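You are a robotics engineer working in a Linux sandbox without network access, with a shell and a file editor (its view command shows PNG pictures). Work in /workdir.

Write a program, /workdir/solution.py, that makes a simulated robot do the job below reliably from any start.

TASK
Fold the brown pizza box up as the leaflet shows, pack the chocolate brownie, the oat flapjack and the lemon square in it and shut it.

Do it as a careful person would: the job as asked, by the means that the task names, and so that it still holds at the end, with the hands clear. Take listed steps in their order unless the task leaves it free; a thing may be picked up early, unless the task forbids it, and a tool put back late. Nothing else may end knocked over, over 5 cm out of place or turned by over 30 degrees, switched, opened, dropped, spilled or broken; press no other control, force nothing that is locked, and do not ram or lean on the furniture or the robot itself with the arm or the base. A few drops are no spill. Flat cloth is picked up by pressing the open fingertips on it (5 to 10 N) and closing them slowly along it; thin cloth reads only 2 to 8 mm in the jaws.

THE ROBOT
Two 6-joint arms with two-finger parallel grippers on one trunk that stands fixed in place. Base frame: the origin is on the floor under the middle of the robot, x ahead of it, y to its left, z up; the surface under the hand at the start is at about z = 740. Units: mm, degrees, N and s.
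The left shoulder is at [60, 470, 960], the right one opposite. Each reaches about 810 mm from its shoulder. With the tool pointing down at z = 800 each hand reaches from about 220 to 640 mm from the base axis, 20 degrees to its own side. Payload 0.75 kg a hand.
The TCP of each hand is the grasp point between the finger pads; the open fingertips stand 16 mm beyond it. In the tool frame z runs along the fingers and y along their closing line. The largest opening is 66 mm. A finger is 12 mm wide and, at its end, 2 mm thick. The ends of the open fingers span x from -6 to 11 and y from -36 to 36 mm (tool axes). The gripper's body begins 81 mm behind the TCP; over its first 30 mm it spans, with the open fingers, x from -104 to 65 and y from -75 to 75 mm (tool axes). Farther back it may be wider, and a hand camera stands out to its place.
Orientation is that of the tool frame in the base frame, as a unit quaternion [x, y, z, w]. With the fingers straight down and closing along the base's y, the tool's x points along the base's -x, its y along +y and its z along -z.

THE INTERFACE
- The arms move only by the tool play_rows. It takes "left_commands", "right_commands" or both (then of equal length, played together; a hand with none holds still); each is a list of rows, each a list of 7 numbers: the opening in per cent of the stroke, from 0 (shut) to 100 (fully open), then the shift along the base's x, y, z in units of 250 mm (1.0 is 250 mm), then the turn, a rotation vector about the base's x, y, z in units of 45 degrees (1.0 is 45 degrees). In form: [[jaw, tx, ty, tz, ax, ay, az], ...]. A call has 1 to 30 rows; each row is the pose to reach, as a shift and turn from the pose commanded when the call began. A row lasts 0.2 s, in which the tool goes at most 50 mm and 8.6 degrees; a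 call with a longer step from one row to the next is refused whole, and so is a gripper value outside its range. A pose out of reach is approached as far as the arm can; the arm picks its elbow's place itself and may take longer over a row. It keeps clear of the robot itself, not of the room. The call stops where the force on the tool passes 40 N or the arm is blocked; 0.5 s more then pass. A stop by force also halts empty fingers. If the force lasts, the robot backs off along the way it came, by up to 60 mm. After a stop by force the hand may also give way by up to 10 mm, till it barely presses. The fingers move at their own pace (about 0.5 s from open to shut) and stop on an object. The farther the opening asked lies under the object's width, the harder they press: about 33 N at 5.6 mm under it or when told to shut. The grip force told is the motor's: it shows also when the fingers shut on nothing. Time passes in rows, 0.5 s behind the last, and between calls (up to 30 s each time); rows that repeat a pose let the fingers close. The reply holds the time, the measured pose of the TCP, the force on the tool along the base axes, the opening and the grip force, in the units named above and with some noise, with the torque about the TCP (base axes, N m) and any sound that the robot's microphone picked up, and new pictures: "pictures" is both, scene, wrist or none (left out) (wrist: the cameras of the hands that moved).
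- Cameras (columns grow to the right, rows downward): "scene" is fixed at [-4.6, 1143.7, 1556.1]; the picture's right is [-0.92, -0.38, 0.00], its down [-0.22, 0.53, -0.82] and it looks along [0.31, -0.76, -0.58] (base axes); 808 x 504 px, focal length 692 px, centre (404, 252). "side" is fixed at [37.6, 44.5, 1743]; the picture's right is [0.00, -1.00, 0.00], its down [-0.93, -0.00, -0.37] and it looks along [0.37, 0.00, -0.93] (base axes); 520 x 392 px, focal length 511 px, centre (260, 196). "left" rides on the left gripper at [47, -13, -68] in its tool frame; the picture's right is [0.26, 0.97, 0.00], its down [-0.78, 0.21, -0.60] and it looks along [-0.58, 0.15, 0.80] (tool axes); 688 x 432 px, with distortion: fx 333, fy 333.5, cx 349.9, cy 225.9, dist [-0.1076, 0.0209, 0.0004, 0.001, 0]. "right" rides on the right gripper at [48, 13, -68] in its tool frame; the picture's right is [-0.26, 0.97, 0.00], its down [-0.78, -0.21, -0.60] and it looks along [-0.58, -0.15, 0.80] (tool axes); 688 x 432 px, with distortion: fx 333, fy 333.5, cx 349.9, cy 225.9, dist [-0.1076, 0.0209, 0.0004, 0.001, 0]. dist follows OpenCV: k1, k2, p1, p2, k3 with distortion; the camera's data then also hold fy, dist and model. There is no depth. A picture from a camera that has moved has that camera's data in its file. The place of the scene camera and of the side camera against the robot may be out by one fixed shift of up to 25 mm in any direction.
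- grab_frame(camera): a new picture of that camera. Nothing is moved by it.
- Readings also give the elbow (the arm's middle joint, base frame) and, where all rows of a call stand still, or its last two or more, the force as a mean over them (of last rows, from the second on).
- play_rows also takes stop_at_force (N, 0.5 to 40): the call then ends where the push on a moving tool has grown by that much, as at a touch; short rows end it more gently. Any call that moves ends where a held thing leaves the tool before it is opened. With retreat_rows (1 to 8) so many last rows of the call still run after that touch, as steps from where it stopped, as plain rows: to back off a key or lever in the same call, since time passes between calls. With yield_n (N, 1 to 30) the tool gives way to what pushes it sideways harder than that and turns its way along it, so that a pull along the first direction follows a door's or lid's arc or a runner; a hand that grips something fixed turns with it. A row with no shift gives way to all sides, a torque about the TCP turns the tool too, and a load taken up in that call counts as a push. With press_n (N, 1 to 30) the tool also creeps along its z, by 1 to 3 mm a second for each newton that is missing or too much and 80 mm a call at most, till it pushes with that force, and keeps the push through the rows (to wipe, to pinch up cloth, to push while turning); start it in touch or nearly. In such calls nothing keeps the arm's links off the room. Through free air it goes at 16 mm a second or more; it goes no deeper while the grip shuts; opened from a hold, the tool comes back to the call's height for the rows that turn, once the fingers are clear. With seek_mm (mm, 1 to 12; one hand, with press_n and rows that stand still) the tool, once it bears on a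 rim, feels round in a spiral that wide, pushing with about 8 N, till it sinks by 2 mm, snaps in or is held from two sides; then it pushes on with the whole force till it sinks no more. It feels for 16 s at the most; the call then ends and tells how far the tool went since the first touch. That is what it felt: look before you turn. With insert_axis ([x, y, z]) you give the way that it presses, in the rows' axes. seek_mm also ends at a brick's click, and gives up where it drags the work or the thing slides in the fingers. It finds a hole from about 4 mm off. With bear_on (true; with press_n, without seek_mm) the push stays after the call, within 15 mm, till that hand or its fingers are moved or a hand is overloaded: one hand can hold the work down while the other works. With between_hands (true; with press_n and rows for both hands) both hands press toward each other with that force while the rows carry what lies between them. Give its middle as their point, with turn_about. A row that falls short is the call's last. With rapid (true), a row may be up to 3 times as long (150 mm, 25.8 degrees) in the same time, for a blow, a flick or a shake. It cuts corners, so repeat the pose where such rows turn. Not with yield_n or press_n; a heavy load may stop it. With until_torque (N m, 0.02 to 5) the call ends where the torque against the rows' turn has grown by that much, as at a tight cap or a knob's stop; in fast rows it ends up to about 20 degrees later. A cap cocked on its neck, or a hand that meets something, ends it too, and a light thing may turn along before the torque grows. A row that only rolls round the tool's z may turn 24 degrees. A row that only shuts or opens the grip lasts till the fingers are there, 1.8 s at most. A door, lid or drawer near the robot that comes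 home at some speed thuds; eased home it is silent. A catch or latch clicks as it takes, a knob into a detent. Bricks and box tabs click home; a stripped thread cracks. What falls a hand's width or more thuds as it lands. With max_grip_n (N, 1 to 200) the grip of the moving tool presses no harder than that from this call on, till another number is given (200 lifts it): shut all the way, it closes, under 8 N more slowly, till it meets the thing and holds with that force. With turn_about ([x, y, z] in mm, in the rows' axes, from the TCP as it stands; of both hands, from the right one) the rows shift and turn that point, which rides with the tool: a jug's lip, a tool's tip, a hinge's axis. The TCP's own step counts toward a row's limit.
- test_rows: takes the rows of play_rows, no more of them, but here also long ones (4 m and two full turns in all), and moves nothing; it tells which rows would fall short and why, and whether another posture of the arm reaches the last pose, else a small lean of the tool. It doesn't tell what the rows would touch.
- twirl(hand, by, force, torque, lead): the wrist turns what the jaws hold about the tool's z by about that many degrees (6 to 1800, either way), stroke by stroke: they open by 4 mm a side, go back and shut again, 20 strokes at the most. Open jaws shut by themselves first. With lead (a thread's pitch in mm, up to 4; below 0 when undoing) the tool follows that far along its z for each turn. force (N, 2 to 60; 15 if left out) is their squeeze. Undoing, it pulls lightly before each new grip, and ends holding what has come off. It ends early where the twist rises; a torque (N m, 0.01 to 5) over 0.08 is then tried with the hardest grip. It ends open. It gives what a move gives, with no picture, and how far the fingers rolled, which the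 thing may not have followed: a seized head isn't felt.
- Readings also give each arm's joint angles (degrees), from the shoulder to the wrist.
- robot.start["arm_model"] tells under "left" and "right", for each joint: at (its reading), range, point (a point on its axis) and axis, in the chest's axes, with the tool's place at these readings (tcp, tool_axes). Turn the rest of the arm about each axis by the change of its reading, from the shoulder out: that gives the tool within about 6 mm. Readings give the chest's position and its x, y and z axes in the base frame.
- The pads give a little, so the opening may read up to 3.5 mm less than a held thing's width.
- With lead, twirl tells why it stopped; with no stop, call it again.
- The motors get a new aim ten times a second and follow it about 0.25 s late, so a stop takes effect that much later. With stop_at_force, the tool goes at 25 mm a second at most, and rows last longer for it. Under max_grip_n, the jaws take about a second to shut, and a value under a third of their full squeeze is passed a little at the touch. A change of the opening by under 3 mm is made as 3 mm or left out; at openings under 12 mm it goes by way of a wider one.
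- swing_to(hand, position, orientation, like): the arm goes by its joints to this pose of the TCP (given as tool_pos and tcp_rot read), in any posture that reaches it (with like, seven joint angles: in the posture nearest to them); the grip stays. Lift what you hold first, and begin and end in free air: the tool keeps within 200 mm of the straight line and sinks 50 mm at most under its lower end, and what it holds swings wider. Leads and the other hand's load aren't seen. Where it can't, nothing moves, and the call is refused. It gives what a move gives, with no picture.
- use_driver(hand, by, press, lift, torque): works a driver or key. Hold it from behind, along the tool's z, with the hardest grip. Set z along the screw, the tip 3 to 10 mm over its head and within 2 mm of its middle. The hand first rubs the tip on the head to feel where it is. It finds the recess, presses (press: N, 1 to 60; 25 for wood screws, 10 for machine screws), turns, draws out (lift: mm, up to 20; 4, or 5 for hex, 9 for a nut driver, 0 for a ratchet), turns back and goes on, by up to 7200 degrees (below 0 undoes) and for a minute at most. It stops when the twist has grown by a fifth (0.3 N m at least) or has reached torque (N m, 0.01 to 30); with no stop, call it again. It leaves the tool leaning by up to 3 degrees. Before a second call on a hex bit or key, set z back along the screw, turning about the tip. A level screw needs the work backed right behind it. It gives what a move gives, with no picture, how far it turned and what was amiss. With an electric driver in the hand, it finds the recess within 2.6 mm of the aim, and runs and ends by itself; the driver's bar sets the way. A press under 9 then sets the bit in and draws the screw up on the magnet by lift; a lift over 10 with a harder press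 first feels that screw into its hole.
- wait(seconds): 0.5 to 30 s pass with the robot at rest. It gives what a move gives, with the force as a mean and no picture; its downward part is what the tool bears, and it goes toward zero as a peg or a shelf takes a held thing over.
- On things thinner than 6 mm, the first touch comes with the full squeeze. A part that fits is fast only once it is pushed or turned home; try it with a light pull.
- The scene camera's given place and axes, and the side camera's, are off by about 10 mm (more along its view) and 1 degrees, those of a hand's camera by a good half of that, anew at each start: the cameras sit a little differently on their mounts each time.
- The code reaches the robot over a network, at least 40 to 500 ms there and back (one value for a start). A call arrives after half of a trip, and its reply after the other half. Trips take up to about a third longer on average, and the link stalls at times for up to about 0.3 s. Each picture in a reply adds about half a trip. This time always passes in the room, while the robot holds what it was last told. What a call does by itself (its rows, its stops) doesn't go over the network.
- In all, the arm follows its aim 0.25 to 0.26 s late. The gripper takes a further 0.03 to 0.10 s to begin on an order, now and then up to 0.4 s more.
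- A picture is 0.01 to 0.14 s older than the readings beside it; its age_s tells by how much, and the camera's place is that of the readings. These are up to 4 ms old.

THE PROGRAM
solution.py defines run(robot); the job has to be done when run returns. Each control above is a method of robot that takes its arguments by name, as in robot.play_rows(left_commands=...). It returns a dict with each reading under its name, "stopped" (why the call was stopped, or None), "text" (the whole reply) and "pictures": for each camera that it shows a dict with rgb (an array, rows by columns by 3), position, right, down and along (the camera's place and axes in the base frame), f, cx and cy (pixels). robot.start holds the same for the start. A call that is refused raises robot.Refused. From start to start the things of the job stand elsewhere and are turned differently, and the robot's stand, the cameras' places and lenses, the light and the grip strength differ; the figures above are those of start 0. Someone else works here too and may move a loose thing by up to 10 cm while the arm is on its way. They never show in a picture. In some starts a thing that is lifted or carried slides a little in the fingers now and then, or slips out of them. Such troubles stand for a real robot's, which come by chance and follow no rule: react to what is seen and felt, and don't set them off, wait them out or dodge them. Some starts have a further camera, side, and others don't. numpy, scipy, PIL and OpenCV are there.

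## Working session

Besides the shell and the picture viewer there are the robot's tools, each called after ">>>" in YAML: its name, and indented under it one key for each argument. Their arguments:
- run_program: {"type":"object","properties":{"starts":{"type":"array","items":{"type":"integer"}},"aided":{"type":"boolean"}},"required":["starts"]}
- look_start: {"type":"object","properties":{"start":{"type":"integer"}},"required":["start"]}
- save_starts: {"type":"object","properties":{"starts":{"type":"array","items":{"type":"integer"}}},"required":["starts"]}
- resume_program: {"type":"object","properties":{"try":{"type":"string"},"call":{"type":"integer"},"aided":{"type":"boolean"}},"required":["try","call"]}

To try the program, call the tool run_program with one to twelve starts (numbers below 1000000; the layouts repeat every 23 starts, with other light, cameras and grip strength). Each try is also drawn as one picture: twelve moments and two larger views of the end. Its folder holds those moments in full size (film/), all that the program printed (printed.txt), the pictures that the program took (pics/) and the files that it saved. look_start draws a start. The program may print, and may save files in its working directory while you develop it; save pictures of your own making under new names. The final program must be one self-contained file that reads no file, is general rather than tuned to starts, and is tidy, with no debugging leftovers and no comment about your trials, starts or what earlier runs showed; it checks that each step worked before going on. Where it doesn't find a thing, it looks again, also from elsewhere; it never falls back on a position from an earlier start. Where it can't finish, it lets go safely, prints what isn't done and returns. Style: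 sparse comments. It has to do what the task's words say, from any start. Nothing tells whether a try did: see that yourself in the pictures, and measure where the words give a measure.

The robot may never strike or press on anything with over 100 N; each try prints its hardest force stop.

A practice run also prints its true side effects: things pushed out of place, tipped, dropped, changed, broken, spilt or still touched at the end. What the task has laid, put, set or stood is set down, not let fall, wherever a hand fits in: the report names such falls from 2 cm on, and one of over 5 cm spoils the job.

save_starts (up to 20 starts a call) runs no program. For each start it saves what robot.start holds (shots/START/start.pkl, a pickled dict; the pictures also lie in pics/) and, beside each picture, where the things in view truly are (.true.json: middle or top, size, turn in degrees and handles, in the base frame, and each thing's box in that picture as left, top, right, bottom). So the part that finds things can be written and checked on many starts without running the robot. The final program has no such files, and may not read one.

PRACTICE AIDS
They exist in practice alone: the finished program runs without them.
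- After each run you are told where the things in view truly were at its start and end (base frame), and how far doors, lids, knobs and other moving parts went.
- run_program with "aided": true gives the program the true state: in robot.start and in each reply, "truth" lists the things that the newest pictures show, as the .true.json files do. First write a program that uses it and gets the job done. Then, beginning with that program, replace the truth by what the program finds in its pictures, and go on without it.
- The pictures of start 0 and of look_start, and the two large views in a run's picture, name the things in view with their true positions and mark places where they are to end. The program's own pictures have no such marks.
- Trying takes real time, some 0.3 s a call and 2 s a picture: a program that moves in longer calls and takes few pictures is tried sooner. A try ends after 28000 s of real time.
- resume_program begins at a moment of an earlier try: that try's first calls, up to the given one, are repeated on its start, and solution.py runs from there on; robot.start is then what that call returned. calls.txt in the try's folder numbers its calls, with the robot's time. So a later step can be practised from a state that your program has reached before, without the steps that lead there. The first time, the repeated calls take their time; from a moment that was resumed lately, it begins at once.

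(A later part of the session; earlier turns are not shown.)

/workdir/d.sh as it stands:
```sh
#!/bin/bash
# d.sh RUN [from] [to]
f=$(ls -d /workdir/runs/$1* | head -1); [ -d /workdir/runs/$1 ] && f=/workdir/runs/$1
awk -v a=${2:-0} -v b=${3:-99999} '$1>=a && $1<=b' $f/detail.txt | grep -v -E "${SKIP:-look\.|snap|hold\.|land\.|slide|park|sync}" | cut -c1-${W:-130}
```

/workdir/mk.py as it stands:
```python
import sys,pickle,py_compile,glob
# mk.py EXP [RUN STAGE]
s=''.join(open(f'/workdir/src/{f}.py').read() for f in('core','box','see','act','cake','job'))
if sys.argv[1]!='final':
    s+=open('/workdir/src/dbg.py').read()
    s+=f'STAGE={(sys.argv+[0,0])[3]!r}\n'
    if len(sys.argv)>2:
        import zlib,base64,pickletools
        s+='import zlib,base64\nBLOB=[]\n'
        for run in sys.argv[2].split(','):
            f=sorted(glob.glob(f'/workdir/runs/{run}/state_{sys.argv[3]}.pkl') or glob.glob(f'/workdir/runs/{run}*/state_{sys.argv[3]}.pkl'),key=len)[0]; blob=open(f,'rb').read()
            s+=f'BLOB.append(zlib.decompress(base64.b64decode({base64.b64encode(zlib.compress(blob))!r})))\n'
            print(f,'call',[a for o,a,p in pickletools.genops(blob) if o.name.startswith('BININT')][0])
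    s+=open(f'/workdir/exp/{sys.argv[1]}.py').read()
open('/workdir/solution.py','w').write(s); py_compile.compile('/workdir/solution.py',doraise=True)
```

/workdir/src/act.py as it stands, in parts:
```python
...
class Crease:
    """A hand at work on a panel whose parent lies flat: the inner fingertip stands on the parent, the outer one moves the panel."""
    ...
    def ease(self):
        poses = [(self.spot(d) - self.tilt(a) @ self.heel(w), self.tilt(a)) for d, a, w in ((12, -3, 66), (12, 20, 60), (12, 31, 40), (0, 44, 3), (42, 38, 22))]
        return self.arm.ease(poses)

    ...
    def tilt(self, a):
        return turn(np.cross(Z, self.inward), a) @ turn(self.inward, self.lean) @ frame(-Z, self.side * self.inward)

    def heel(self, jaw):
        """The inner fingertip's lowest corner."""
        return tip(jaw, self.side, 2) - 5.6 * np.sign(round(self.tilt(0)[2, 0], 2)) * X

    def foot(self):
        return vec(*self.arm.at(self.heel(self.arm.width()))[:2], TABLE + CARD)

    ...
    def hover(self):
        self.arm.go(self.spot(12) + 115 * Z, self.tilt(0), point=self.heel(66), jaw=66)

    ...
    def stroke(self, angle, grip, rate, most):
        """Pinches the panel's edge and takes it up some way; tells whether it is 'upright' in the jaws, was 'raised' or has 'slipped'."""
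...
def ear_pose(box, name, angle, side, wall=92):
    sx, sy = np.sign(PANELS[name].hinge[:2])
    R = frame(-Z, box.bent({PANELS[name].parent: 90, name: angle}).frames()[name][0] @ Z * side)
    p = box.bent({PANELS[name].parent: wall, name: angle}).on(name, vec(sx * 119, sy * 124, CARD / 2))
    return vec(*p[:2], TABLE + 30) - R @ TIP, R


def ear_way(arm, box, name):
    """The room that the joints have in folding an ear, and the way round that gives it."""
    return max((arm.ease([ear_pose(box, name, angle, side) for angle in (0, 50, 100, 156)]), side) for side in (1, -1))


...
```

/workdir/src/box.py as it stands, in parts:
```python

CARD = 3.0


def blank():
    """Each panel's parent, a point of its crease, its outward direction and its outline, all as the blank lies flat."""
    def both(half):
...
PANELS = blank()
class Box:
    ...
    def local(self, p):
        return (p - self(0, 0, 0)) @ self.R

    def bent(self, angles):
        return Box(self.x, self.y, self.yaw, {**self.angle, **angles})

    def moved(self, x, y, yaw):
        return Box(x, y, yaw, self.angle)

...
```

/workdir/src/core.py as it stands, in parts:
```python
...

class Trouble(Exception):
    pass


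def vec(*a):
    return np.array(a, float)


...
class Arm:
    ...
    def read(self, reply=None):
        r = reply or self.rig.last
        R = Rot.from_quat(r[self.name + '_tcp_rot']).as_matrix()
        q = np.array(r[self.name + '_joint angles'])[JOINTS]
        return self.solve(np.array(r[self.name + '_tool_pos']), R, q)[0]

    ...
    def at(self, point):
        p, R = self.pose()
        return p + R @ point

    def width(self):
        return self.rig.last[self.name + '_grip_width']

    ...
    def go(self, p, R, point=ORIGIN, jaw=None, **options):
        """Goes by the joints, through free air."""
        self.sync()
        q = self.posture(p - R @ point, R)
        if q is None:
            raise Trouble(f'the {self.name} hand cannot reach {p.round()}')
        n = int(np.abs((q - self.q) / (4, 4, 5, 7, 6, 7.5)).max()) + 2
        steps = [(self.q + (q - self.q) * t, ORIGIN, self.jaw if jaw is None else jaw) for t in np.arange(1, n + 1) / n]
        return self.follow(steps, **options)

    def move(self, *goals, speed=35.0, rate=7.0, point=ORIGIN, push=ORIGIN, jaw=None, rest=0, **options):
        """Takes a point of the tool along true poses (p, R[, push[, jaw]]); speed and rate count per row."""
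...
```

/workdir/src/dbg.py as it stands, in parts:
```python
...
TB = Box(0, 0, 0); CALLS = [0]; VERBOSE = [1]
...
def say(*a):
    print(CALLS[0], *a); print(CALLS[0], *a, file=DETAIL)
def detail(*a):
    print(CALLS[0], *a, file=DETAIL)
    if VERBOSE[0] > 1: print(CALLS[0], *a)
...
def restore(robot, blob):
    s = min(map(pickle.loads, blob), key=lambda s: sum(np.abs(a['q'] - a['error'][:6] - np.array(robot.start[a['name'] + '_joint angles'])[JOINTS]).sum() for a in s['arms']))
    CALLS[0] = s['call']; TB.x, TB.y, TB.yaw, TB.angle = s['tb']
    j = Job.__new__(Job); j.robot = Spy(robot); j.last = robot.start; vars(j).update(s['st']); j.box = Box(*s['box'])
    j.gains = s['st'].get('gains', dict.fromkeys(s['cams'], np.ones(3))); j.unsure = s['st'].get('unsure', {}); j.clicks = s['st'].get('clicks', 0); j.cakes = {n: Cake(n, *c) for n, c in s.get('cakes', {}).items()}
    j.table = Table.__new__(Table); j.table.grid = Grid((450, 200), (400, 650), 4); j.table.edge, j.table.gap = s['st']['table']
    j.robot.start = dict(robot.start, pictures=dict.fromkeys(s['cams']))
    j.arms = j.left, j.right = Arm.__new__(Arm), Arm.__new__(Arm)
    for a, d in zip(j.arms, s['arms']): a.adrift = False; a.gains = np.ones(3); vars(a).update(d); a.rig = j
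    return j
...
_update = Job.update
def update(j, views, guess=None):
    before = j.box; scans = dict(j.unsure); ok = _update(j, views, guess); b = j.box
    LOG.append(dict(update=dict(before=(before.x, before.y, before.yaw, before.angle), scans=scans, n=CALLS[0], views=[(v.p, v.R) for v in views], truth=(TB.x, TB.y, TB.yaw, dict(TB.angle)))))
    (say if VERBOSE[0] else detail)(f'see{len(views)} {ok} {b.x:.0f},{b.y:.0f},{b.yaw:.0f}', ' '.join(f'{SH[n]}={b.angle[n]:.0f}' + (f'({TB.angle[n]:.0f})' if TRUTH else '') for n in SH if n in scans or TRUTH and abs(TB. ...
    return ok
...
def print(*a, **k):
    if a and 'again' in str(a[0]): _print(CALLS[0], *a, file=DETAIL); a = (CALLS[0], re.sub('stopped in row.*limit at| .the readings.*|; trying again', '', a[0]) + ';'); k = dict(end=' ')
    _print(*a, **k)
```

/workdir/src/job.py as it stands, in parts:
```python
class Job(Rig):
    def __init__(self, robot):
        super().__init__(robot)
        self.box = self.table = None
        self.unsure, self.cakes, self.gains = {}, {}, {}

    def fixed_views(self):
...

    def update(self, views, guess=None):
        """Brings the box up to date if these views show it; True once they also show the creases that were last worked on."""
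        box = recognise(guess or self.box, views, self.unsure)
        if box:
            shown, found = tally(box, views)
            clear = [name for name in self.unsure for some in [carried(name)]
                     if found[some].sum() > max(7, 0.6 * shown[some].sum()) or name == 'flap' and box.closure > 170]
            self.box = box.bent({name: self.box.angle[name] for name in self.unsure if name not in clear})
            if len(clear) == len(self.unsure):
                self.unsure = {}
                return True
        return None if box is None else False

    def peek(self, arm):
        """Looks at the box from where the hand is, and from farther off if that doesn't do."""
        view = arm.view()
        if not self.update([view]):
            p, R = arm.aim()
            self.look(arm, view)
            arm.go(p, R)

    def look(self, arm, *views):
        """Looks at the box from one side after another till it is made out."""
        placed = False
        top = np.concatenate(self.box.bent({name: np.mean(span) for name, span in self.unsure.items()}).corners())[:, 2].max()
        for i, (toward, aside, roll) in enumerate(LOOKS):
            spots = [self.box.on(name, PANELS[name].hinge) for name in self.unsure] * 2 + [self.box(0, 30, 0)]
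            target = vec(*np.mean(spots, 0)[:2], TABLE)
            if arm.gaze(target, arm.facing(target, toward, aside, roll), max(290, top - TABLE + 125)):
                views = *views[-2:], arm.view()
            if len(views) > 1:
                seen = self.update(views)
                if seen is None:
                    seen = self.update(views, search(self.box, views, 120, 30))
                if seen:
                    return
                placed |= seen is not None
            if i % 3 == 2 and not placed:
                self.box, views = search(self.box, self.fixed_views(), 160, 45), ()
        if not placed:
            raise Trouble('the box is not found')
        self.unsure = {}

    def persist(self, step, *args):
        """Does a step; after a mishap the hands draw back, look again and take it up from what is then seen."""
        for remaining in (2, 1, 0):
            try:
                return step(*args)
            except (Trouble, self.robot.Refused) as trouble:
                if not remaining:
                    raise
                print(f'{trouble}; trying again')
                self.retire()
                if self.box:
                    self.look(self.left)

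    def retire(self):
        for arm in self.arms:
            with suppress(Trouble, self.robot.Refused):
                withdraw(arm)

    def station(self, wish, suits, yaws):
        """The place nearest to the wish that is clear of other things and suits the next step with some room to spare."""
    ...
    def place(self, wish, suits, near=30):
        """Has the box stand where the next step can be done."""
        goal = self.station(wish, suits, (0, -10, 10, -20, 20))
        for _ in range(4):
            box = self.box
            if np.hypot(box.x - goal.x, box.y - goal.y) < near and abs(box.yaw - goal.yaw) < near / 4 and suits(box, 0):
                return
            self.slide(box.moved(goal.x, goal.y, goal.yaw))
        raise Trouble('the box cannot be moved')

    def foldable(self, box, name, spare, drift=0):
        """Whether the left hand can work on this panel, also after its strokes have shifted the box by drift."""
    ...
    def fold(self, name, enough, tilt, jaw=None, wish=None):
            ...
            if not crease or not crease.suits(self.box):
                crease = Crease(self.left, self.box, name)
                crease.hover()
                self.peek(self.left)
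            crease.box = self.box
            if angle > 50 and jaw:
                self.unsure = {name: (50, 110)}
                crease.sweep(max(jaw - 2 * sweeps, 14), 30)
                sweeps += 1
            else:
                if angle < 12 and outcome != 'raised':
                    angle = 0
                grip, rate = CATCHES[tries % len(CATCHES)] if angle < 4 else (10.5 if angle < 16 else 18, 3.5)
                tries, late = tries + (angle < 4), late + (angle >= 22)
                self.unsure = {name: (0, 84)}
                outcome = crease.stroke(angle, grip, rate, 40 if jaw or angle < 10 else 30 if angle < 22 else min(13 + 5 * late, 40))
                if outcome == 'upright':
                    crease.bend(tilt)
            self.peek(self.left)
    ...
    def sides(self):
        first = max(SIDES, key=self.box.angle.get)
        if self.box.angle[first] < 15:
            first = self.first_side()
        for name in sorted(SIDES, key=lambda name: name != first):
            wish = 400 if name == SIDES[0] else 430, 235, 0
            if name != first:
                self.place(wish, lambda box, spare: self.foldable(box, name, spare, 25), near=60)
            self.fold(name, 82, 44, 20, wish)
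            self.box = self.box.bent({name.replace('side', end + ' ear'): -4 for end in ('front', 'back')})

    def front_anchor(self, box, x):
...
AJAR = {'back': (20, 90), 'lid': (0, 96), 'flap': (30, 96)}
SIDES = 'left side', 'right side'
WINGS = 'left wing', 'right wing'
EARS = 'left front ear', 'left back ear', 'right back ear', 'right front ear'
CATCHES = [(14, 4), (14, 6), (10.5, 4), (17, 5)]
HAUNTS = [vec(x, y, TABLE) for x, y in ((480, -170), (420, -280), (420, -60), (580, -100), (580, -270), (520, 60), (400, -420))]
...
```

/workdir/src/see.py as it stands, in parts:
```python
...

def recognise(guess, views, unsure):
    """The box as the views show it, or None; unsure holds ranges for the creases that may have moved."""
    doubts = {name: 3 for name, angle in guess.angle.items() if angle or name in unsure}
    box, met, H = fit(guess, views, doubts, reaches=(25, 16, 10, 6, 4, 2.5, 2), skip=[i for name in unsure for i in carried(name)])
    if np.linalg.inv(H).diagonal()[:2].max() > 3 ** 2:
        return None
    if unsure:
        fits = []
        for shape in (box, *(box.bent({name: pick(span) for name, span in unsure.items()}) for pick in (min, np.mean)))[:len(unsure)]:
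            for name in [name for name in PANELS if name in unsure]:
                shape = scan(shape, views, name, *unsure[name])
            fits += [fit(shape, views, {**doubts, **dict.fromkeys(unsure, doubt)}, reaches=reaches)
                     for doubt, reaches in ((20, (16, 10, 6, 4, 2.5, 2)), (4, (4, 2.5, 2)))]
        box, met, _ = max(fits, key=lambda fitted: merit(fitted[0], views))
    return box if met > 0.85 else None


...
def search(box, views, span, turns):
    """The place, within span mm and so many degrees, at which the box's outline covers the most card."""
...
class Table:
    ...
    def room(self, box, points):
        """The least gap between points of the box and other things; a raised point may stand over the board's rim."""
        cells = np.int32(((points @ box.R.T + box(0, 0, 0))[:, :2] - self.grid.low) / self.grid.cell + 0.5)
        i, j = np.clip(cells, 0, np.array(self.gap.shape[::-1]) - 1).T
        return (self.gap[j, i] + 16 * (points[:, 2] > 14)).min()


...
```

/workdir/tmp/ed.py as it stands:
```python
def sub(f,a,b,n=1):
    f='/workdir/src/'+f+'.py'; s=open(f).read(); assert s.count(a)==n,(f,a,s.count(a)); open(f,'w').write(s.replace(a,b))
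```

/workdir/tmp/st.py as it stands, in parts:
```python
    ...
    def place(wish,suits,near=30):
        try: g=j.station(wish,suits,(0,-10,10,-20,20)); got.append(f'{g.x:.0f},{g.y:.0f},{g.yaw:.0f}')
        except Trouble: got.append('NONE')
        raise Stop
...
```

```bash
cd /workdir; cat > tmp/e1.py <<'EOF'
exec(open('/workdir/tmp/ed.py').read())
sub('see','''def recognise(guess, views, unsure):
    """The box as the views show it, or None; unsure holds ranges for the creases that may have moved."""
    doubts = {name: 3 for name, angle in guess.angle.items() if angle or name in unsure}
''','''def recognise(guess, views, unsure, lenient=False):
    """The box as the views show it, or None; unsure holds ranges for the creases that may have moved."""
    doubts = {name: 3 + 7 * lenient for name, angle in guess.angle.items() if angle or name in unsure}
    doubts.update({name: 8 for name in EARS if guess.angle[name] < 20 < guess.angle[PANELS[name].parent]})
''')
sub('see','return box if met > 0.85 else None','return box if met > (0.75 if lenient else 0.85) else None')
sub('job','''    def update(self, views, guess=None):''','''    def update(self, views, guess=None, lenient=False):''')
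sub('job','recognise(guess or self.box, views, self.unsure)','recognise(guess or self.box, views, self.unsure, lenient)')
sub('job','''                seen = self.update(views)
                if seen is None:
                    seen = self.update(views, search(self.box, views, 120, 30))''','''                seen = self.update(views, lenient=i > 4)
                if seen is None:
                    seen = self.update(views, search(self.box, views, 120, 30), i > 4)''')
sub('job',"""SIDES = 'left side', 'right side'
WINGS = 'left wing', 'right wing'
EARS = 'left front ear', 'left back ear', 'right back ear', 'right front ear'
""","")
sub('box',"""CARD = 3.0
""","""CARD = 3.0
SIDES = 'left side', 'right side'
WINGS = 'left wing', 'right wing'
EARS = 'left front ear', 'left back ear', 'right back ear', 'right front ear'
""")
sub('dbg','def update(j, views, guess=None):','def update(j, views, guess=None, lenient=False):')
sub('dbg','_update(j, views, guess)','_update(j, views, guess, lenient)')
sub('job',"""            self.box = self.box.bent({name.replace('side', end + ' ear'): -4 for end in ('front', 'back')})
""","")
sub('job',"""                sweeps += 1
""","""                sweeps += 1
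                self.box = self.box.bent({ear: -7 for ear in EARS if PANELS[ear].parent == name})
""")
sub('act',"""    return max((arm.ease([ear_pose(box, name, angle, side) for angle in (0, 50, 100, 156)]), side) for side in (1, -1))""",
"""    def room(side):
        poses = [ear_pose(box, name, angle, side) for angle in (-15, 50, 100, 156)]
        return min(arm.ease(poses), arm.ease([(p + 60 * Z, R) for p, R in poses[:3]]))

    return max((room(side), side) for side in (1, -1))""")
sub('core','''class Trouble(Exception):
    pass
''','''class Trouble(Exception):
    pass


class OutOfReach(Trouble):
    pass
''')
sub('core',"raise Trouble(f'the {self.name} hand cannot reach","raise OutOfReach(f'the {self.name} hand cannot reach",2)
sub('job',"""        self.unsure, self.cakes, self.gains = {}, {}, {}
""","""        self.unsure, self.cakes, self.gains, self.cramped = {}, {}, {}, False
""")
sub('job',"""                self.retire()
                if self.box:""","""                self.cramped = isinstance(trouble, OutOfReach)
                self.retire()
                if self.box:""")
sub('job',"""        goal = self.station(wish, suits, (0, -10, 10, -20, 20))
""","""        goal = self.station(wish, suits, (0, -10, 10, -20, 20))
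        near, self.cramped = 16 if self.cramped else near, False
""")
sub('dbg',"j.unsure = s['st'].get('unsure', {});","j.unsure = s['st'].get('unsure', {}); j.cramped = False;")
EOF
python3 tmp/e1.py
cat > exp/w.py <<'EOF'
VERBOSE[0]=0
def roll(self, tilts, press, creep=0):
    p, w = self.foot(), self.arm.width()
    for a in tilts:
        self.arm.move((p - creep * a / 40 * self.inward - self.tilt(a) @ self.heel(w - 5 * (a / 40) ** 2), self.tilt(a)), push=-press * Z)
        ww=self.arm.width(); detail('a',round(a),'in',self.box.local(self.arm.at(self.heel(ww))),'out',self.box.local(self.arm.at(self.heel(ww)*(1,-1,1))),f'w{ww:.1f} LW{TB.angle[self.name]:.1f} LID{TB.angle["lid"]:.1f} BW{TB.angle["back"]:.1f}')
        if ww<35: break
Crease.roll=roll
_firm=Crease.firm; ADD=[0]
Crease.firm=lambda s:_firm(s)+ADD[0]
@guard
def run(j):
    name='left wing'
    j.place((j.box.x,150,0), lambda box, spare: j.foldable(box, name, spare, 25))
    c=Crease(j.left,j.box,name); c.hover(); j.peek(j.left); say(c.along,c.lean,c.side,c.room)
    for add,grip in((0,14),(5,14),(9,14),(9,20)):
        ADD[0]=add; c.box=j.box; j.unsure={name:(0,84)}; detail('TRY',add,grip)
        c.stroke(0,grip,3,26); j.peek(j.left)
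        if TB.angle[name]>6: break
EOF
python3 mk.py w 102_start27 double_wall; python3 tmp/st.py 2>&1 | tail -30; cat tmp/st.py
```

```text
/workdir/runs/102_start27/state_double_wall.pkl call 418
 0 RS 430,230,0 ears 400,220,0 IW 400,220,0 FW 400,200,0 top 400,200,0 roll 400,130,10 latch 400,150,0 LW 400,150,0 RW 410,150,0 FL 400,150,0 lid 400,110,0
 1 RS 430,230,0 ears 400,230,0 IW 400,230,0 FW 400,220,0 top 400,200,0 roll 390,150,10 latch 400,150,0 LW 420,150,-10 RW 420,150,0 FL 400,150,0 lid 420,130,0
 2 RS 430,230,0 ears 400,220,0 IW 400,220,0 FW 400,200,0 top 400,200,0 roll 400,130,10 latch 400,150,0 LW 420,150,0 RW 410,150,0 FL 400,150,0 lid 400,110,0
 3 RS 430,230,0 ears 400,220,0 IW 400,220,0 FW 400,200,0 top 400,200,0 roll 400,130,10 latch 400,150,0 LW 420,150,0 RW 410,150,0 FL 400,150,0 lid 400,110,0
 4 RS 430,230,0 ears 400,220,0 IW 400,220,0 FW 400,200,0 top 400,200,0 roll 400,130,10 latch 400,150,0 LW 420,150,-10 RW 420,150,0 FL 400,150,0 lid 420,110,0
 5 RS 430,230,0 ears 400,220,0 IW 400,220,0 FW 400,200,0 top 400,200,0 roll 400,130,10 latch 400,150,0 LW 410,150,-10 RW 410,150,0 FL 400,150,0 lid 410,110,0
 6 RS 430,240,0 ears 390,240,0 IW 400,240,0 FW 400,220,0 top 400,200,0 roll 390,150,10 latch 400,150,0 LW 400,150,-10 RW 410,150,0 FL 400,150,0 lid 400,140,0
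 7 RS 410,260,0 ears 380,250,0 IW 390,250,0 FW 390,230,0 top 400,200,0 roll 380,150,20 latch 400,160,0 LW 400,160,0 RW 410,160,0 FL 400,160,0 lid 380,150,0
 8 RS 430,230,0 ears 400,220,0 IW 400,220,0 FW 400,200,0 top 400,200,0 roll 400,130,10 latch 400,150,0 LW 400,150,0 RW 410,150,0 FL 400,150,0 lid 390,110,0
 9 RS 430,230,0 ears 400,220,0 IW 400,220,0 FW 400,200,0 top 400,200,0 roll 400,130,10 latch 400,150,0 LW 430,150,0 RW 410,150,0 FL 400,150,0 lid 400,110,0
10 RS 430,230,0 ears 400,220,0 IW 400,220,0 FW 400,200,0 top 400,200,0 roll 400,130,10 latch 400,150,0 LW 400,150,0 RW 410,150,0 FL 400,150,0 lid 400,110,0
11 RS 430,230,0 ears 400,220,0 IW 400,220,0 FW 400,200,0 top 400,200,0 roll 400,130,10 latch 400,150,0 LW 410,150,0 RW 410,150,0 FL 400,150,0 lid 400,110,0
12 RS 430,230,0 ears 400,220,0 IW 400,220,0 FW 400,200,0 top 400,200,0 roll 400,130,10 latch 400,150,0 LW 400,150,0 RW 410,150,0 FL 400,150,0 lid 400,110,0
13 RS 430,230,0 ears 400,220,0 IW 400,220,0 FW 400,200,0 top 400,200,0 roll 400,130,10 latch 400,150,0 LW 410,150,-10 RW 420,150,0 FL 400,150,0 lid 410,110,0
14 RS 430,230,0 ears 400,220,0 IW 400,220,0 FW 400,200,0 top 400,200,0 roll 400,130,10 latch 400,150,0 LW 410,150,0 RW 410,150,0 FL 400,150,0 lid 400,110,0
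15 RS 430,230,0 ears 400,220,0 IW 400,220,0 FW 400,200,0 top 400,200,0 roll 400,130,10 latch 400,150,0 LW 400,150,0 RW 410,150,0 FL 400,150,0 lid 400,110,0
16 RS 430,230,0 ears 400,220,0 IW 400,220,0 FW 400,200,0 top 400,200,0 roll 400,130,10 latch 400,150,0 LW 400,150,0 RW 410,150,0 FL 400,150,0 lid 400,110,0
17 RS 430,230,0 ears 400,220,0 IW 400,220,0 FW 400,200,0 top 400,200,0 roll 400,130,10 latch 400,150,0 LW 410,150,0 RW 410,150,0 FL 400,150,0 lid 400,110,0
18 RS 430,230,0 ears 400,220,0 IW 400,220,0 FW 400,200,0 top 400,200,0 roll 400,130,10 latch 400,150,0 LW 420,150,-10 RW 430,150,0 FL 400,150,0 lid 420,110,0
19 RS 430,230,0 ears 400,220,0 IW 400,220,0 FW 400,200,0 top 400,200,0 roll 400,130,10 latch 400,150,0 LW 410,150,-10 RW 410,150,0 FL 400,150,0 lid 410,110,0
20 RS 430,230,0 ears 400,220,0 IW 400,220,0 FW 400,200,0 top 400,200,0 roll 400,130,10 latch 400,150,0 LW 400,150,0 RW 410,150,0 FL 400,150,0 lid 400,110,0
21 RS 430,230,0 ears 400,220,0 IW 400,220,0 FW 400,200,0 top 400,200,0 roll 400,130,10 latch 400,150,0 LW 410,150,0 RW 410,150,0 FL 400,150,0 lid 400,110,0
22 RS 430,230,0 ears 400,230,0 IW 400,230,0 FW 400,210,0 top 400,200,0 roll 380,150,10 latch 400,150,0 LW 400,150,0 RW 410,150,0 FL 400,150,0 lid 400,120,0
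exec(open('/workdir/tmp/lib.py').read())
from multiprocessing import Pool
S0=dict.fromkeys(PANELS,0.); S1={**S0,'left side':85}; S2={**S1,'right side':85}; S3={**S2,**dict.fromkeys(EARS,90)}; S4={**S3,'inner':20}; S5={**S4,'front':50}
S6={**S5,'front':42,'top':50}; S7={**S6,'front':90,'top':90,'inner':90}; S8={**S7,'left wing':92}; S9={**S8,'right wing':92}; S10={**S9,'flap':45}
def one(s):
    j=world(s); out=[]; got=[]
    class Stop(Exception): pass
    def place(wish,suits,near=30):
        try: g=j.station(wish,suits,(0,-10,10,-20,20)); got.append(f'{g.x:.0f},{g.y:.0f},{g.yaw:.0f}')
        except Trouble: got.append('NONE')
        raise Stop
    j.place=place
    def step(tag,shape,f):
        j.box=Box(450,200,0,shape)
        try: f()
        except Stop: pass
        out.append(tag+' '+got[-1])
    fo=lambda n,w:(lambda: place(w,lambda box,spare: j.foldable(box,n,spare,25)))
    step('RS',S1,fo('right side',(430,235,0))); step('ears',S2,j.ears); step('IW',S3,fo('inner',(400,225,0))); step('FW',{**S4,'front':9},j.front_wall); step('top',S5,j.wall_top)
    step('roll',S6,j.roll); step('latch',S7,j.latch); step('LW',S7,fo('left wing',(400,150,0))); step('RW',S8,fo('right wing',(400,150,0))); step('FL',S9,fo('flap',(400,150,0))); step('lid',S10,j.back_wall)
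    return f'{s:2d} '+' '.join(out)
if __name__=='__main__':
    for l in Pool(2).imap(one,[int(a) for a in sys.argv[1:]] or range(23)): print(l,flush=True)
```

>>> resume_program:
  try: "102_start27"
  call: 418
  aided: true

```text
start 27: the program ran to its end; ended at 1228 s after 71 calls; force stops 0; side effects: none; picture: runs/103_start27/film.png
truly, at the start (base frame, mm): brown pizza box middle [476.0, 266.0, 741.0], turned 30.0 degrees; chocolate brownie middle [655.0, -205.0, 758.0], turned 79.0 degrees; brown pizza box inside top [475.0, 267.0, 743.0], turned 30.0 degrees; oat flapjack middle [578.0, -182.0, 757.0], turned 69.0 degrees; lemon square middle [502.0, -159.0, 757.0], turned 76.0 degrees; brown pizza box left side middle [381.0, 212.0, 741.0], turned to 0.0 degrees (shut 90.0, open 0.0); brown pizza box left front ear middle [438.0, 112.0, 741.0], turned to -0.0 degrees (shut 90.0, open 0.0); brown pizza box left back ear middle [326.0, 310.0, 741.0], turned to 0.0 degrees (shut 90.0, open 0.0); brown pizza box front wall middle [531.0, 167.0, 741.0], turned to -0.0 degrees (shut 90.0, open 0.0); brown pizza box wall top middle [545.0, 143.0, 741.0], turned to -0.0 degrees (shut 90.0, open 0.0); brown pizza box back wall middle [420.0, 364.0, 741.0], turned to -0.0 degrees (shut 90.0, open 0.0); brown pizza box inner wall middle [558.0, 120.0, 741.0], turned to 0.0 degrees (shut 90.0, open 0.0); brown pizza box right side middle [570.0, 319.0, 741.0], turned to -0.0 degrees (shut 90.0, open 0.0); brown pizza box left lid wing middle [279.0, 412.0, 741.0], turned to 0.0 degrees (shut 90.0, open 0.0); brown pizza box right front ear middle [626.0, 219.0, 741.0], turned to -0.0 degrees (shut 90.0, open 0.0); white serving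 board middle [578.0, -182.0, 744.0], turned 73.0 degrees
truly, at the end (base frame, mm): brown pizza box middle [398.0, 156.0, 742.0], turned -6.0 degrees; chocolate brownie middle [655.0, -205.0, 758.0], turned 79.0 degrees; brown pizza box inside top [398.0, 158.0, 743.0], turned -6.0 degrees; oat flapjack middle [578.0, -182.0, 757.0], turned 69.0 degrees; lemon square middle [502.0, -159.0, 757.0], turned 76.0 degrees; brown pizza box left lid wing middle [325.0, 390.0, 745.0], turned to 10.7 degrees (shut 90.0, open 0.0); brown pizza box lid middle [422.0, 376.0, 741.0], turned to 0.0 degrees (shut 90.0, open 0.0); brown pizza box lid flap middle [434.0, 479.0, 742.0], turned to 0.2 degrees (shut 90.0, open 0.0); brown pizza box left back ear middle [350.0, 247.0, 766.0], turned to 90.9 degrees (shut 90.0, open 0.0); brown pizza box back wall middle [410.0, 269.0, 742.0], turned to -0.0 degrees (shut 90.0, open 0.0); brown pizza box right lid wing middle [520.0, 368.0, 742.0], turned to 0.1 degrees (shut 90.0, open 0.0); brown pizza box right back ear middle [464.0, 235.0, 766.0], turned to 90.3 degrees (shut 90.0, open 0.0); brown pizza box left side middle [314.0, 165.0, 766.0], turned to 89.4 degrees (shut 90.0, open 0.0); brown pizza box right side middle [482.0, 147.0, 766.0], turned to 89.2 degrees (shut 90.0, open 0.0); brown pizza box left front ear middle [334.0, 77.0, 766.0], turned to 89.6 degrees (shut 90.0, open 0.0); brown pizza box wall top middle [388.0, 71.0, 790.0], turned to 90.5 degrees (shut 90.0, open 0.0)
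truly, parts that move: brown pizza box left side turns from 90 (shut) to 0 (open) degrees: 0 at the start, 0 to 142.2 on the way, 89.4 at the end; brown pizza box left front ear turns from 90 (shut) to 0 (open) degrees: -0 at the start, -12.9 to 155.4 on the way, 89.6 at the end; brown pizza box left back ear turns from 90 (shut) to 0 (open) degrees: 0 at the start, -13.2 to 156.3 on the way, 90.9 at the end; brown pizza box front wall turns from 90 (shut) to 0 (open) degrees: -0 at the start, -2.7 to 90.5 on the way, 89.4 at the end; brown pizza box wall top turns from 90 (shut) to 0 (open) degrees: -0 at the start, -0.3 to 96.2 on the way, 90.5 at the end; brown pizza box back wall turns from 90 (shut) to 0 (open) degrees: -0 at the start, -0.7 to 0.5 on the way, -0 at the end; brown pizza box inner wall turns from 90 (shut) to 0 (open) degrees: 0 at the start, 0 to 109.3 on the way, 88.7 at the end; brown pizza box right side turns from 90 (shut) to 0 (open) degrees: -0 at the start, -0 to 138.3 on the way, 89.2 at the end
430 30 0 -1 19.443176985241927
```

```bash
cd /workdir; SKIP='snap|hold\.|park|sync|gaze|slide\.(move|go)|hover|leave|peek.go' W=150 ./d.sh 103_start27 428 600
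```

```text
428 see2 True 409,150,-10 
430 see1 True 409,150,-10 
430 30 0 -1 19.443176985241927
430 TRY 0 14
431 stroke.land.move l[-96 251  12] F[1 0 4] w66/0
432 land.touch.move l[-97 252   1] F[ 2  0 20] w66/0
433 stroke.move l[-92 252   1] F[-9  2 20] w54/9 T 406,153,-9
434 stroke.roll.move l[-92 252   2] F[-6  0 16] w54/9 LW=1
434 a -1 in [-63.3 251.7   2.5] out [-121.1  251.6    0.9] w53.8 LW1.1 LID0.0 BW-0.0
435 stroke.move l[-92 251   2] F[-5  0 19] w54/8
436 stroke.grip l[-92 251   2] F[-4 -1 19] w54/13
437 stroke.roll.move l[-92 251   3] F[-6  0 18] w54/13 LW=5
437 a 2 in [-63.2 251.3   2.4] out [-120.7  251.3    3.7] w53.5 LW5.3 LID0.0 BW-0.0
438 stroke.roll.move l[-92 252   5] F[-7 -1 19] w54/11 LW=9
438 a 5 in [-63.2 251.6   2.5] out [-120.5  251.5    6.7] w53.5 LW9.4 LID0.0 BW-0.0
439 stroke.roll.move l[-92 251   6] F[-8  0 18] w53/13 LW=13
439 a 8 in [-63.2 251.5   2.5] out [-119.9  251.4   10. ] w53.2 LW13.1 LID0.0 BW-0.0
440 stroke.roll.move l[-88 252   6] F[ 2  0 10] w32/1 T 403,154,-9 LW=0
440 a 11 in [-69.7 251.5   2.8] out [-105.3  251.7    9.2] w32.2 LW0.0 LID0.0 BW-0.0
441 stroke.rock.move l[-105  252    2] F[ 6 -1 -5] w66/0 T 405,153,-9
442 stroke.move l[-101  251  116] F[ 1  0 -7] w66/0 T 404,153,-9
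443 see1 True 408,151,-9 LW=1(0)
443 TRY 5 14
444 stroke.land.move l[-95 250  12] F[2 0 3] w66/0
445 land.touch.move l[-95 250   1] F[ 4  0 25] w66/0
446 stroke.land.move l[-96 250   1] F[-3  0  2] w66/0
447 stroke.move l[-92 250   1] F[-9 -1 13] w56/8 T 404,154,-8
448 stroke.roll.move l[-92 250   2] F[-5  1  9] w56/8 LW=2
448 a -1 in [-62.3 249.9   2.6] out [-122.   250.2    1.4] w55.7 LW1.9 LID0.0 BW-0.0
449 stroke.move l[-92 250   2] F[ 0  3 22] w56/8
450 stroke.grip l[-92 250   2] F[-2  2 21] w55/13
451 stroke.roll.move l[-92 250   3] F[-7  1 19] w55/12 LW=6
451 a 2 in [-62.3 250.    2.5] out [-121.7  250.3    4.2] w55.4 LW5.9 LID0.0 BW-0.0
452 stroke.roll.move l[-92 250   5] F[-8  1 21] w55/11 LW=10
452 a 5 in [-62.1 250.    2.3] out [-121.1  250.3    7. ] w55.2 LW10.0 LID0.0 BW-0.0
453 stroke.roll.move l[-88 250   6] F[ 1  1 13] w42/2 T 403,154,-8 LW=0
453 a 8 in [-64.9 249.8   2.6] out [-110.8  249.9    8.7] w42.3 LW0.1 LID0.0 BW-0.0
454 stroke.roll.move l[-89 249   5] F[0 0 9] w17/1 T 397,156,-7
454 a 11 in [-79.1 249.2   2.9] out [-99.5 249.2   6.8] w16.8 LW0.1 LID0.0 BW-0.0
455 stroke.rock.move l[-115  250    3] F[ 6  0 -4] w66/0 T 400,155,-7
456 stroke.move l[-102  251  116] F[ 1  0 -5] w66/0
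457 see1 True 402,153,-7 LW=0(0)
457 TRY 9 14
458 stroke.land.move l[-96 251  12] F[2 0 4] w66/0
459 land.touch.move l[-96 251   1] F[ 0  0 16] w66/0
460 stroke.move l[-92 251   1] F[-8  1 19] w55/6 T 399,155,-7
461 stroke.roll.move l[-92 251   2] F[-8  1 20] w55/5 LW=2
461 a -1 in [-62.1 251.1   2.3] out [-121.3  250.9    1.1] w55.2 LW2.2 LID0.0 BW-0.0
462 stroke.move l[-92 251   2] F[ 1  0 36] w55/5
463 stroke.grip l[-92 251   2] F[ 1  0 35] w55/13
464 stroke.roll.move l[-92 251   3] F[-7  0 27] w55/12 LW=6
464 a 2 in [-62.2 251.2   2.4] out [-121.1  250.9    3.9] w54.9 LW6.0 LID0.0 BW-0.0
465 stroke.roll.move l[-91 251   5] F[-8  0 29] w55/11 LW=10
465 a 5 in [-62.  251.1   2.3] out [-120.7  251.     6.8] w54.9 LW10.2 LID0.0 BW-0.0
466 stroke.roll.move l[-91 251   6] F[-8 -1 28] w55/12 LW=14
466 a 8 in [-61.9 251.2   2.3] out [-120.   251.1   10.1] w54.6 LW14.4 LID0.0 BW-0.0
467 stroke.roll.move l[-86 251   6] F[ 1 -1 18] w35/1 T 397,156,-6 LW=0
467 a 11 in [-67.4 251.    2.7] out [-105.5  251.     9.3] w34.7 LW0.1 LID0.0 BW-0.0
468 stroke.rock.move l[-103  251    3] F[ 6  0 -3] w66/0
469 stroke.move l[-101  251  117] F[ 0  0 -5] w66/0
470 see1 True 400,154,-7 LW=0(0)
470 TRY 9 20
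471 stroke.land.move l[-95 251  11] F[2 1 4] w66/0
472 land.touch.move l[-95 251   1] F[ 2  1 16] w66/0
473 stroke.land.move l[-95 251   1] F[-5  0 17] w66/0
474 stroke.move l[-91 251   1] F[-8  0 22] w56/9
475 stroke.roll.move l[-91 251   2] F[-6  0 18] w56/9 LW=2
475 a -1 in [-61.1 251.    2.5] out [-121.1  250.8    1. ] w56.0 LW1.7 LID0.0 BW-0.0
476 stroke.move l[-91 251   2] F[ 1  2 30] w56/9
477 stroke.grip l[-91 251   2] F[-3  1 30] w56/19
478 stroke.roll.move l[-91 251   3] F[-8  1 28] w56/19 LW=6
478 a 2 in [-60.9 251.4   2.7] out [-120.6  251.2    4.1] w55.7 LW5.7 LID0.0 BW-0.0
479 stroke.roll.move l[-91 251   5] F[-8  1 29] w55/18 LW=10
479 a 5 in [-61.  251.1   2.3] out [-120.1  251.     6.8] w55.2 LW9.9 LID0.0 BW-0.0
480 stroke.roll.move l[-90 251   6] F[-10   0  29] w55/19 LW=15
480 a 8 in [-61.1 251.1   2.4] out [-119.5  251.    10.3] w54.9 LW14.7 LID0.0 BW-0.0
481 stroke.roll.move l[-90 251   8] F[-9 -1 30] w55/18 LW=19
481 a 11 in [-61.1 251.    2.3] out [-118.7  251.    13.1] w54.6 LW18.8 LID0.0 BW-0.0
482 stroke.roll.move l[-90 251   9] F[-8  0 30] w54/19 LW=23
482 a 14 in [-61.2 251.2   2.3] out [-117.9  251.2   16. ] w54.3 LW23.2 LID0.0 BW-0.0
483 stroke.roll.move l[-89 251  11] F[-9  1 31] w54/18 LW=27
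483 a 17 in [-60.9 251.    2.4] out [-116.3  250.9   18.6] w53.8 LW26.9 LID0.0 BW-0.0
484 stroke.roll.move l[-92 251  11] F[-6 -1 29] w46/13 LW=29
484 a 20 in [-68.2 250.7   2.6] out [-115.2  250.9   20.2] w46.2 LW29.1 LID0.0 BW-0.1
485 stroke.roll.move l[-97 251  11] F[-15   0  31] w37/14 LW=28
485 a 23 in [-78.2 251.1   2.6] out [-115.3  251.2   19.3] w36.7 LW27.5 LID0.0 BW-0.0
486 stroke.roll.move l[-96 251  12] F[-16   1  33] w36/20 LW=31
486 a 26 in [-78.3 250.9   2.7] out [-114.1  251.1   21.4] w36.4 LW30.8 LID0.0 BW-0.0
487 stroke.rock.move l[-112  250    3] F[ 6  0 -4] w66/0 T 398,156,-6 LW=11
488 stroke.move l[-101  250  117] F[ 1  0 -6] w66/0
489 see1 True 401,154,-7 LW=10(11)
```

```bash
cd /workdir; cat > tmp/sk.py <<'EOF'
import sys,re
# one line per stroke
for run in sys.argv[1:]:
    print(run); cur=None; ang={}
    for l in open(f'/workdir/runs/{run}/detail.txt'):
        for k,v in re.findall(r' (LS|RS|IW|LW|RW|FL)=(-?\d+)(?!\d*\()',l) if ' see' not in l and '==' not in l else (): ang[k]=int(v)
        f=re.search(r'\] F\[ *(-?\d+) +(-?\d+) +(-?\d+)\] w(\d+)/(\d+)',l)
        if 'land.touch' in l: cur=[l.split()[0],f't{f[3]}']; a0=dict(ang)
        elif cur and 'stroke.grip' in l: cur.append(f'g{f[3]} w{f[4]}/{f[5]}'); n=1
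        elif cur and 'stroke.roll' in l and len(cur)>2: cur.append(f'r{f[3]} w{f[4]}/{f[5]} '+' '.join(re.findall(r'(?:LS|RS|IW|LW|RW|FL)=-?\d+',l)))
        elif cur and 'bend.move' in l and cur[-1]!='bend': cur.append('bend')
        elif cur and 'STOP' in l: cur.append('STOP')
        elif cur and ' see' in l and 'True' in l: print('  ',*cur,'->',l.split()[4] if len(l.split())>4 else ''); cur=None
EOF
python3 tmp/sk.py 102_start27 | cut -c1-70 | column -c 200 | head -60
```

```text
bash: column: command not found
```

```bash
cd /workdir; python3 tmp/sk.py 102_start27 | cut -c1-62 | awk '{printf "%-63s", $0; if(NR%2==0) print ""}' | head -50
```

```text
102_start27                                                       64 t20 g26 w59/12 r2 w0/19 LS=0 -> LS=1(0)                  
   74 t20 g23 w59/13 r6 w25/0 LS=0 -> LS=1(0)                     84 t19 g26 w60/10 r10 w26/0 LS=0 -> LS=1(0)                 
   94 t21 g20 w60/16 r3 w16/0 LS=0 -> LS=1(0)                     105 t22 g24 w58/13 r2 w9/0 LS=0 -> LS=1(0)                  
   115 t22 g21 w58/12 r10 w33/0 LS=0 -> LS=1(0)                   125 t21 g27 w59/9 r11 w30/0 LS=0 -> LS=1(0)                 
   135 t21 g21 w59/16 r8 w26/0 LS=6 -> LS=5(6)                    145 t21 g25 w57/12 r19 w45/12 LS=44 -> LS=17(17)            
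   155 t20 g23 w54/17 r18 w41/16 LS=60 -> LS=29(28)               163 t20 g19 w32/7 r11 w6/17 LS=118 -> LS=63(62)             
   191 t18 g32 w58/13 r11 w18/0 RS=10 -> RS=10(10)                204 t20 g30 w57/13 r12 w44/12 RS=41 -> RS=17(18)            
   217 t21 g8 w43/3 r20 w38/14 RS=64 -> RS=31(30)                 229 t20 g13 w20/9 bend -> RS=64(63)                         
   297 t18 g32 w57/12 r19 w48/12 IW=31 -> IW=9(10)                307 t22 g28 w55/9 r20 w46/9 IW=46 -> IW=17(19)              
   315 t20 g9 w41/6 r13 w38/16 IW=50 -> IW=18(21)                 432 t20 g18 w54/13 r2 w12/0 LW=0 -> LW=1(0)                 
   442 t20 g19 w54/12 r7 w27/0  -> LW=0(0)                        465 t19 g18 w55/10 r5 w22/0 LW=0 -> LW=1(0)                 
   475 t17 g19 w54/16 r2 w15/0 LW=0 -> LW=1(0)                    498 t18 g20 w54/13 r3 w9/0 LW=0 -> LW=1(0)                  
   521 t24 g18 w55/13 r2 w24/0 LW=0 -> LW=0(0)                    531 t24 g20 w55/9 r3 w21/0 LW=0 -> LW=1(0)                  
   555 t25 g17 w52/15 r2 w11/0 LW=0 -> LW=1(0)                    578 t21 g20 w55/13 r2 w17/0 LW=0 -> LW=0(0)                 
   602 t21 g20 w55/13 r5 w29/0 LW=0 -> LW=1(0)                    612 t19 g20 w54/10 r8 w25/0 LW=0 -> LW=1(0)                 
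   635 t19 g17 w54/16 r4 w10/0 LW=0 -> LW=0(0)                    658 t19 g21 w54/13 r4 w13/0 LW=0 -> LW=0(0)                 
   681 t20 g19 w54/13 r7 w28/0 LW=0 -> LW=1(0)                    691 t20 g19 w54/9 r6 w20/0 LW=0 -> LW=1(0)                  
   714 t25 g18 w55/16 r3 w9/0 LW=0 -> LW=0(0)                     737 t22 g20 w54/13 r3 w13/0 LW=0 -> LW=0(0)                 
   760 t24 g15 w53/13 r6 w28/0 LW=0 -> LW=1(0)                    781 t25 g17 w54/13 r3 w16/0 LW=0 -> LW=1(0)                 
   804 t22 g19 w54/13 r8 w27/0 LW=0 -> LW=1(0)                    814 t25 g20 w54/9 r4 w24/0 LW=0 -> LW=0(0)                  
   837 t23 g19 w53/16 r3 w6/0 LW=0 -> LW=1(0)                     860 t24 g19 w54/13 r3 w16/0 LW=0 -> LW=1(0)                 
   883 t30 g20 w53/13 r3 w19/0 LW=0 -> LW=0(0)                    894 t32 g19 w54/9 r3 w22/0 LW=0 -> LW=-0(0)                 
   917 t30 g18 w53/16 r3 w8/0 LW=0 -> LW=1(0)                     940 t31 g20 w54/13 r3 w15/0 LW=0 -> LW=1(0)                 
   963 t26 g20 w53/13 r2 w19/0 LW=0 -> LW=1(0)                    986 t29 g23 w53/8 r4 w24/0 LW=0 -> LW=0(0)                  
   996 t32 g19 w54/16 r3 w13/0 LW=0 -> LW=1(0)                    1019 t32 g24 w53/12 r3 w14/0 LW=0 -> LW=1(0)                
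   1042 t32 g22 w55/13 r7 w32/0  -> LW=1(1)                       1053 t25 g24 w55/10 r21 w46/5 LW=55 -> LW=25(24)            
   1064 t29 g21 w47/16 r17 w26/14 LW=74 -> LW=35(34)              1072 t29 g11 w21/4 bend -> LW=69(69)                        
   1111 t21 g32 w57/13 r3 w0/5 RW=0 -> RW=0(0)                    1124 t24 g29 w53/13 r5 w0/2 RW=0 -> RW=0(0)                 
   1137 t23 g29 w54/9 r2 w0/16 RW=0 -> RW=0(0)                    1150 t22 g32 w55/16 r2 w0/26 RW=0 -> RW=0(0)                
   1163 t23 g31 w57/13 r7 w16/0 RW=0 -> RW=1(0)                   1173 t24 g28 w56/13 r2 w0/26 RW=0 -> RW=1(0)                
   1184 t22 g30 w54/10 r8 w15/0 RW=0 -> RW=0(0)                   1197 t22 g29 w53/16 r5 w9/0 RW=0 -> RW=0(0)                 
   1210 t25 g28 w58/13 r4 w0/26 RW=0 -> RW=0(0)                   1224 t22 g30 w57/13 r8 w12/0 RW=0 -> RW=0(0)                
   1237 t21 g31 w57/10 r6 w22/0 RW=0 -> RW=0(0)                   1262 t22 g33 w57/16 r2 w0/4 RW=0 -> RW=0(0)                 
   1275 t25 g28 w55/12 r2 w0/15 RW=0 -> RW=0(0)                   1288 t20 g35 w55/13 r6 w0/26 RW=0 -> RW=0(0)                
   1301 t19 g33 w54/8 r13 w21/0 RW=0 -> RW=0(0)                   1315 t22 g32 w56/16 r2 w0/7 RW=0 -> RW=0(0)                 
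   1329 t20 g31 w55/13 r5 w0/26 RW=0 -> RW=0(0)                   1343 t22 g30 w57/13 r2 w0/15 RW=0 -> RW=0(0)                
```

```bash
cd /workdir; for r in $(ls runs | grep -E '^10[012]_'); do python3 tmp/sk.py $r | python3 -c "
import sys,re
L=sys.stdin.read().split('\n'); out=[]; last={}
for l in L[1:]:
    m=re.search(r'g(-?\d+) w(\d+)/(\d+).*-> (\w+)=(-?\d+)\((-?\d+)\)',l)
    if not m: continue
    n=m[4]; prev=last.get(n,0)
    if n not in last: out.append('|'+n)
    out.append(f'{m[3]}:{m[6]}' if prev<4 else m[6]); last[n]=int(m[6])
print(L[0][:3]+L[0][9:],' '.join(out)[:230])
"; done
```

```text
10024 |LS 13:18 27 36 63 |RS 13:7 20 32 62 |IW 13:11 20 |LW 13:21 30 59 |RW 13:17 27 36 59 |FL 13:14 24 24 28 28 24 25 26 31 63
10029 
10030 |LS 13:12 24 35 61 |RS 12:9 17 29 62 |IW 13:-0 13:0 11:3 15:16 17 18 20
10031 |LS 13:18 31 64 |RS 13:11 26 36 63 |IW 13:-0 13:-0 |WT 9:9 10 10 10 9 9 |LW 13:0 13:19 31 59 |RW 13:17 28 38 62 |FL 12:18 23 23 20 28 29 61
10035 |LS 12:12 26 33 61 87 87 87 87 |IW 13:11 19 |LW 12:12 18 26 35 60 |RW 12:11 23 31 68 |FL 12:9 19 22 23 22 26 23 26 25 28 31 48
10036 |LS 13:16 27 65 |RS 13:8 20 32 64 |IW 13:-0 12:-1 |WT 8:6 7 7 7 7 7 8 |LW 13:5 24 32 68 |RW 12:15 27 35 61 |FL 13:19 22 20 19 25 27 50
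10043 |LS 12:13 28 61 |RS 12:7 16 30 63 |IW 12:-0 13:0 10:5 |WT 10:4 12 4 4 |LW 12:0 13:19 27 36 59 |RW 12:0 13:0 10:0 15:0 13:13 26 33 61 |FL 12:11 26 30 50
10045 |LS 13:16 26 35 62 |RS 13:14 24 33 62 |IW 13:8 16 |LW 12:23 31 39 60 |RW 13:20 31 38 62 |FL 13:16 26 26 26 27 31 61
10125 |LS 14:8 26 62 |RS 14:6 21 27 63 |IW 14:12 15 18 20 |LW 14:0 14:0 9:0 17:8 18 29 68 |RW 14:0 14:1 9:1 16:3 14:12 28 66 |FL 14:9 28 51
10126 |LS 13:19 28 36 60 |RS 12:11 25 34 63 |IW 13:-0 13:3 10:11 13 14 15 16 17 |LW 12:23 31 38 66 |RW 12:17 28 69 |FL 12:22 25 25 25 26 32 49
10127 |LS 12:0 12:13 27 60 |RS 12:6 19 29 62 |IW 12:8 17 |LW 13:0 9:-0 10:-0 9:-0 8:-0 1:-0 10:0 10:-0 9:-0 9:-0 18:-0 10:0 16:-1 12:-0 12:-0 10:-0 16:-1 13:0 13:-0 13:-0 9:-0 10:-0 16:-0 13:0 13:-0 10:-0 16:-1 13:0 13:-1 6:-1 13:-0 13:
10128 |LS 13:18 31 62 |RS 12:8 23 33 62 |IW 13:8 9 10 12 12 13 14 16 18 |LW 13:22 31 40 60 |RW 13:19 29 35 61 |FL 13:-0 13:0 10:18 21 25 23 22 26 26 28 35 49
10129 |LS 14:13 29 63 |RS 14:6 22 32 63 |IW 14:-0 14:0 |WT 8:6 7 7 7 7 7 7 |LW 14:16 37 60 |RW 14:2 14:18 30 67 |FL 14:13 24 27 26 28 29 55
10130 |LS 13:11 22 23 31 61 |RS 13:11 19 30 62 |IW 12:0 13:-0 11:5 15 18 |LW 13:18 28 36 60 |RW 13:13 22 32 62 |FL 13:17 20 23 22 22 22 27 34 50
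10143 |LS 13:15 28 61 |RS 13:7 13 24 36 62 |IW 13:-0 13:-0 10:2 16:11 13 14 16 |LW 13:0 13:0 10:0 15:7 12 19 28 32 60 |RW 13:13 20 32 59 |FL 13:14 21 26 25 49
10145 |LS 13:18 28 33 61 |RS 13:18 28 38 62 |IW 13:5 13 14 15 16 17 18 19 20 |LW 13:22 30 37 58 |RW 13:18 29 36 62 |FL 13:23 25 27 27 24 27 29 32 49
10225 |LS 14:11 21 22 30 68 |RS 14:6 11 23 34 67 |IW 15:-0 14:0 |WT 9:7 11 10 12 10 9 |LW 14:0 14:0 8:0 16:3 14:14 24 35 66 |RW 14:2 14:2 8:18 30 65 |FL 14:9 23 25 58
10227 |LS 12:0 13:0 10:0 16:0 13:0 12:0 9:0 16:6 17 28 62 |RS 13:10 18 30 63 |IW 12:10 19 21 |LW 13:0 12:0 10:0 16:0 13:0 13:0 9:0 15:0 13:0 13:0 10:0 16:0 13:0 13:0 9:0 16:0 13:0 13:0 13:0 13:0 9:0 16:0 13:0 13:0 9:0 16:0 13:0 13:0 8:0
10228 |LS 13:18 31 62 |RS 12:14 27 38 62 |IW 13:-0 13:-0 |WT 9:6 5 5 5 6 6 6 6 |LW 13:20 27 36 59 |RW 13:16 26 34 61 |FL 13:14 23 21 25 26 24 24 27 32 49
10230 |LS 13:11 24 35 61 |RS 12:8 16 30 62 |IW 13:-0 13:-0 11:5 17 18 19 22 |LW 13:15 22 32 60 |RW 12:11 21 32 59 |FL 13:0 13:18 22 25 25 26 27 30 49
10232 |LS 12:12 29 61 |RS 15:8 17 29 62 |IW 12:-0 12:0 |WT 8:7 10 10 10 10 9 |LW 11:0 12:0 9:0 17:10 21 28 37 58 |RW 12:0 12:13 26 37 60 |FL 15:0 15:18 33 33 49
10233 |LS 14:12 23 32 60 |RS 14:7 11 28 64 |IW 13:-0 14:0 |WT 8:7 9 8 11 10 |LW 14:15 28 37 58 |RW 14:0 13:14 28 59 |FL 14:14 27 27 28 29 49
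10234 |LS 12:12 21 30 62 |RS 14:8 17 30 63
10238 |LS 13:4 19 29 62 |RS 12:15 26 36 62
```

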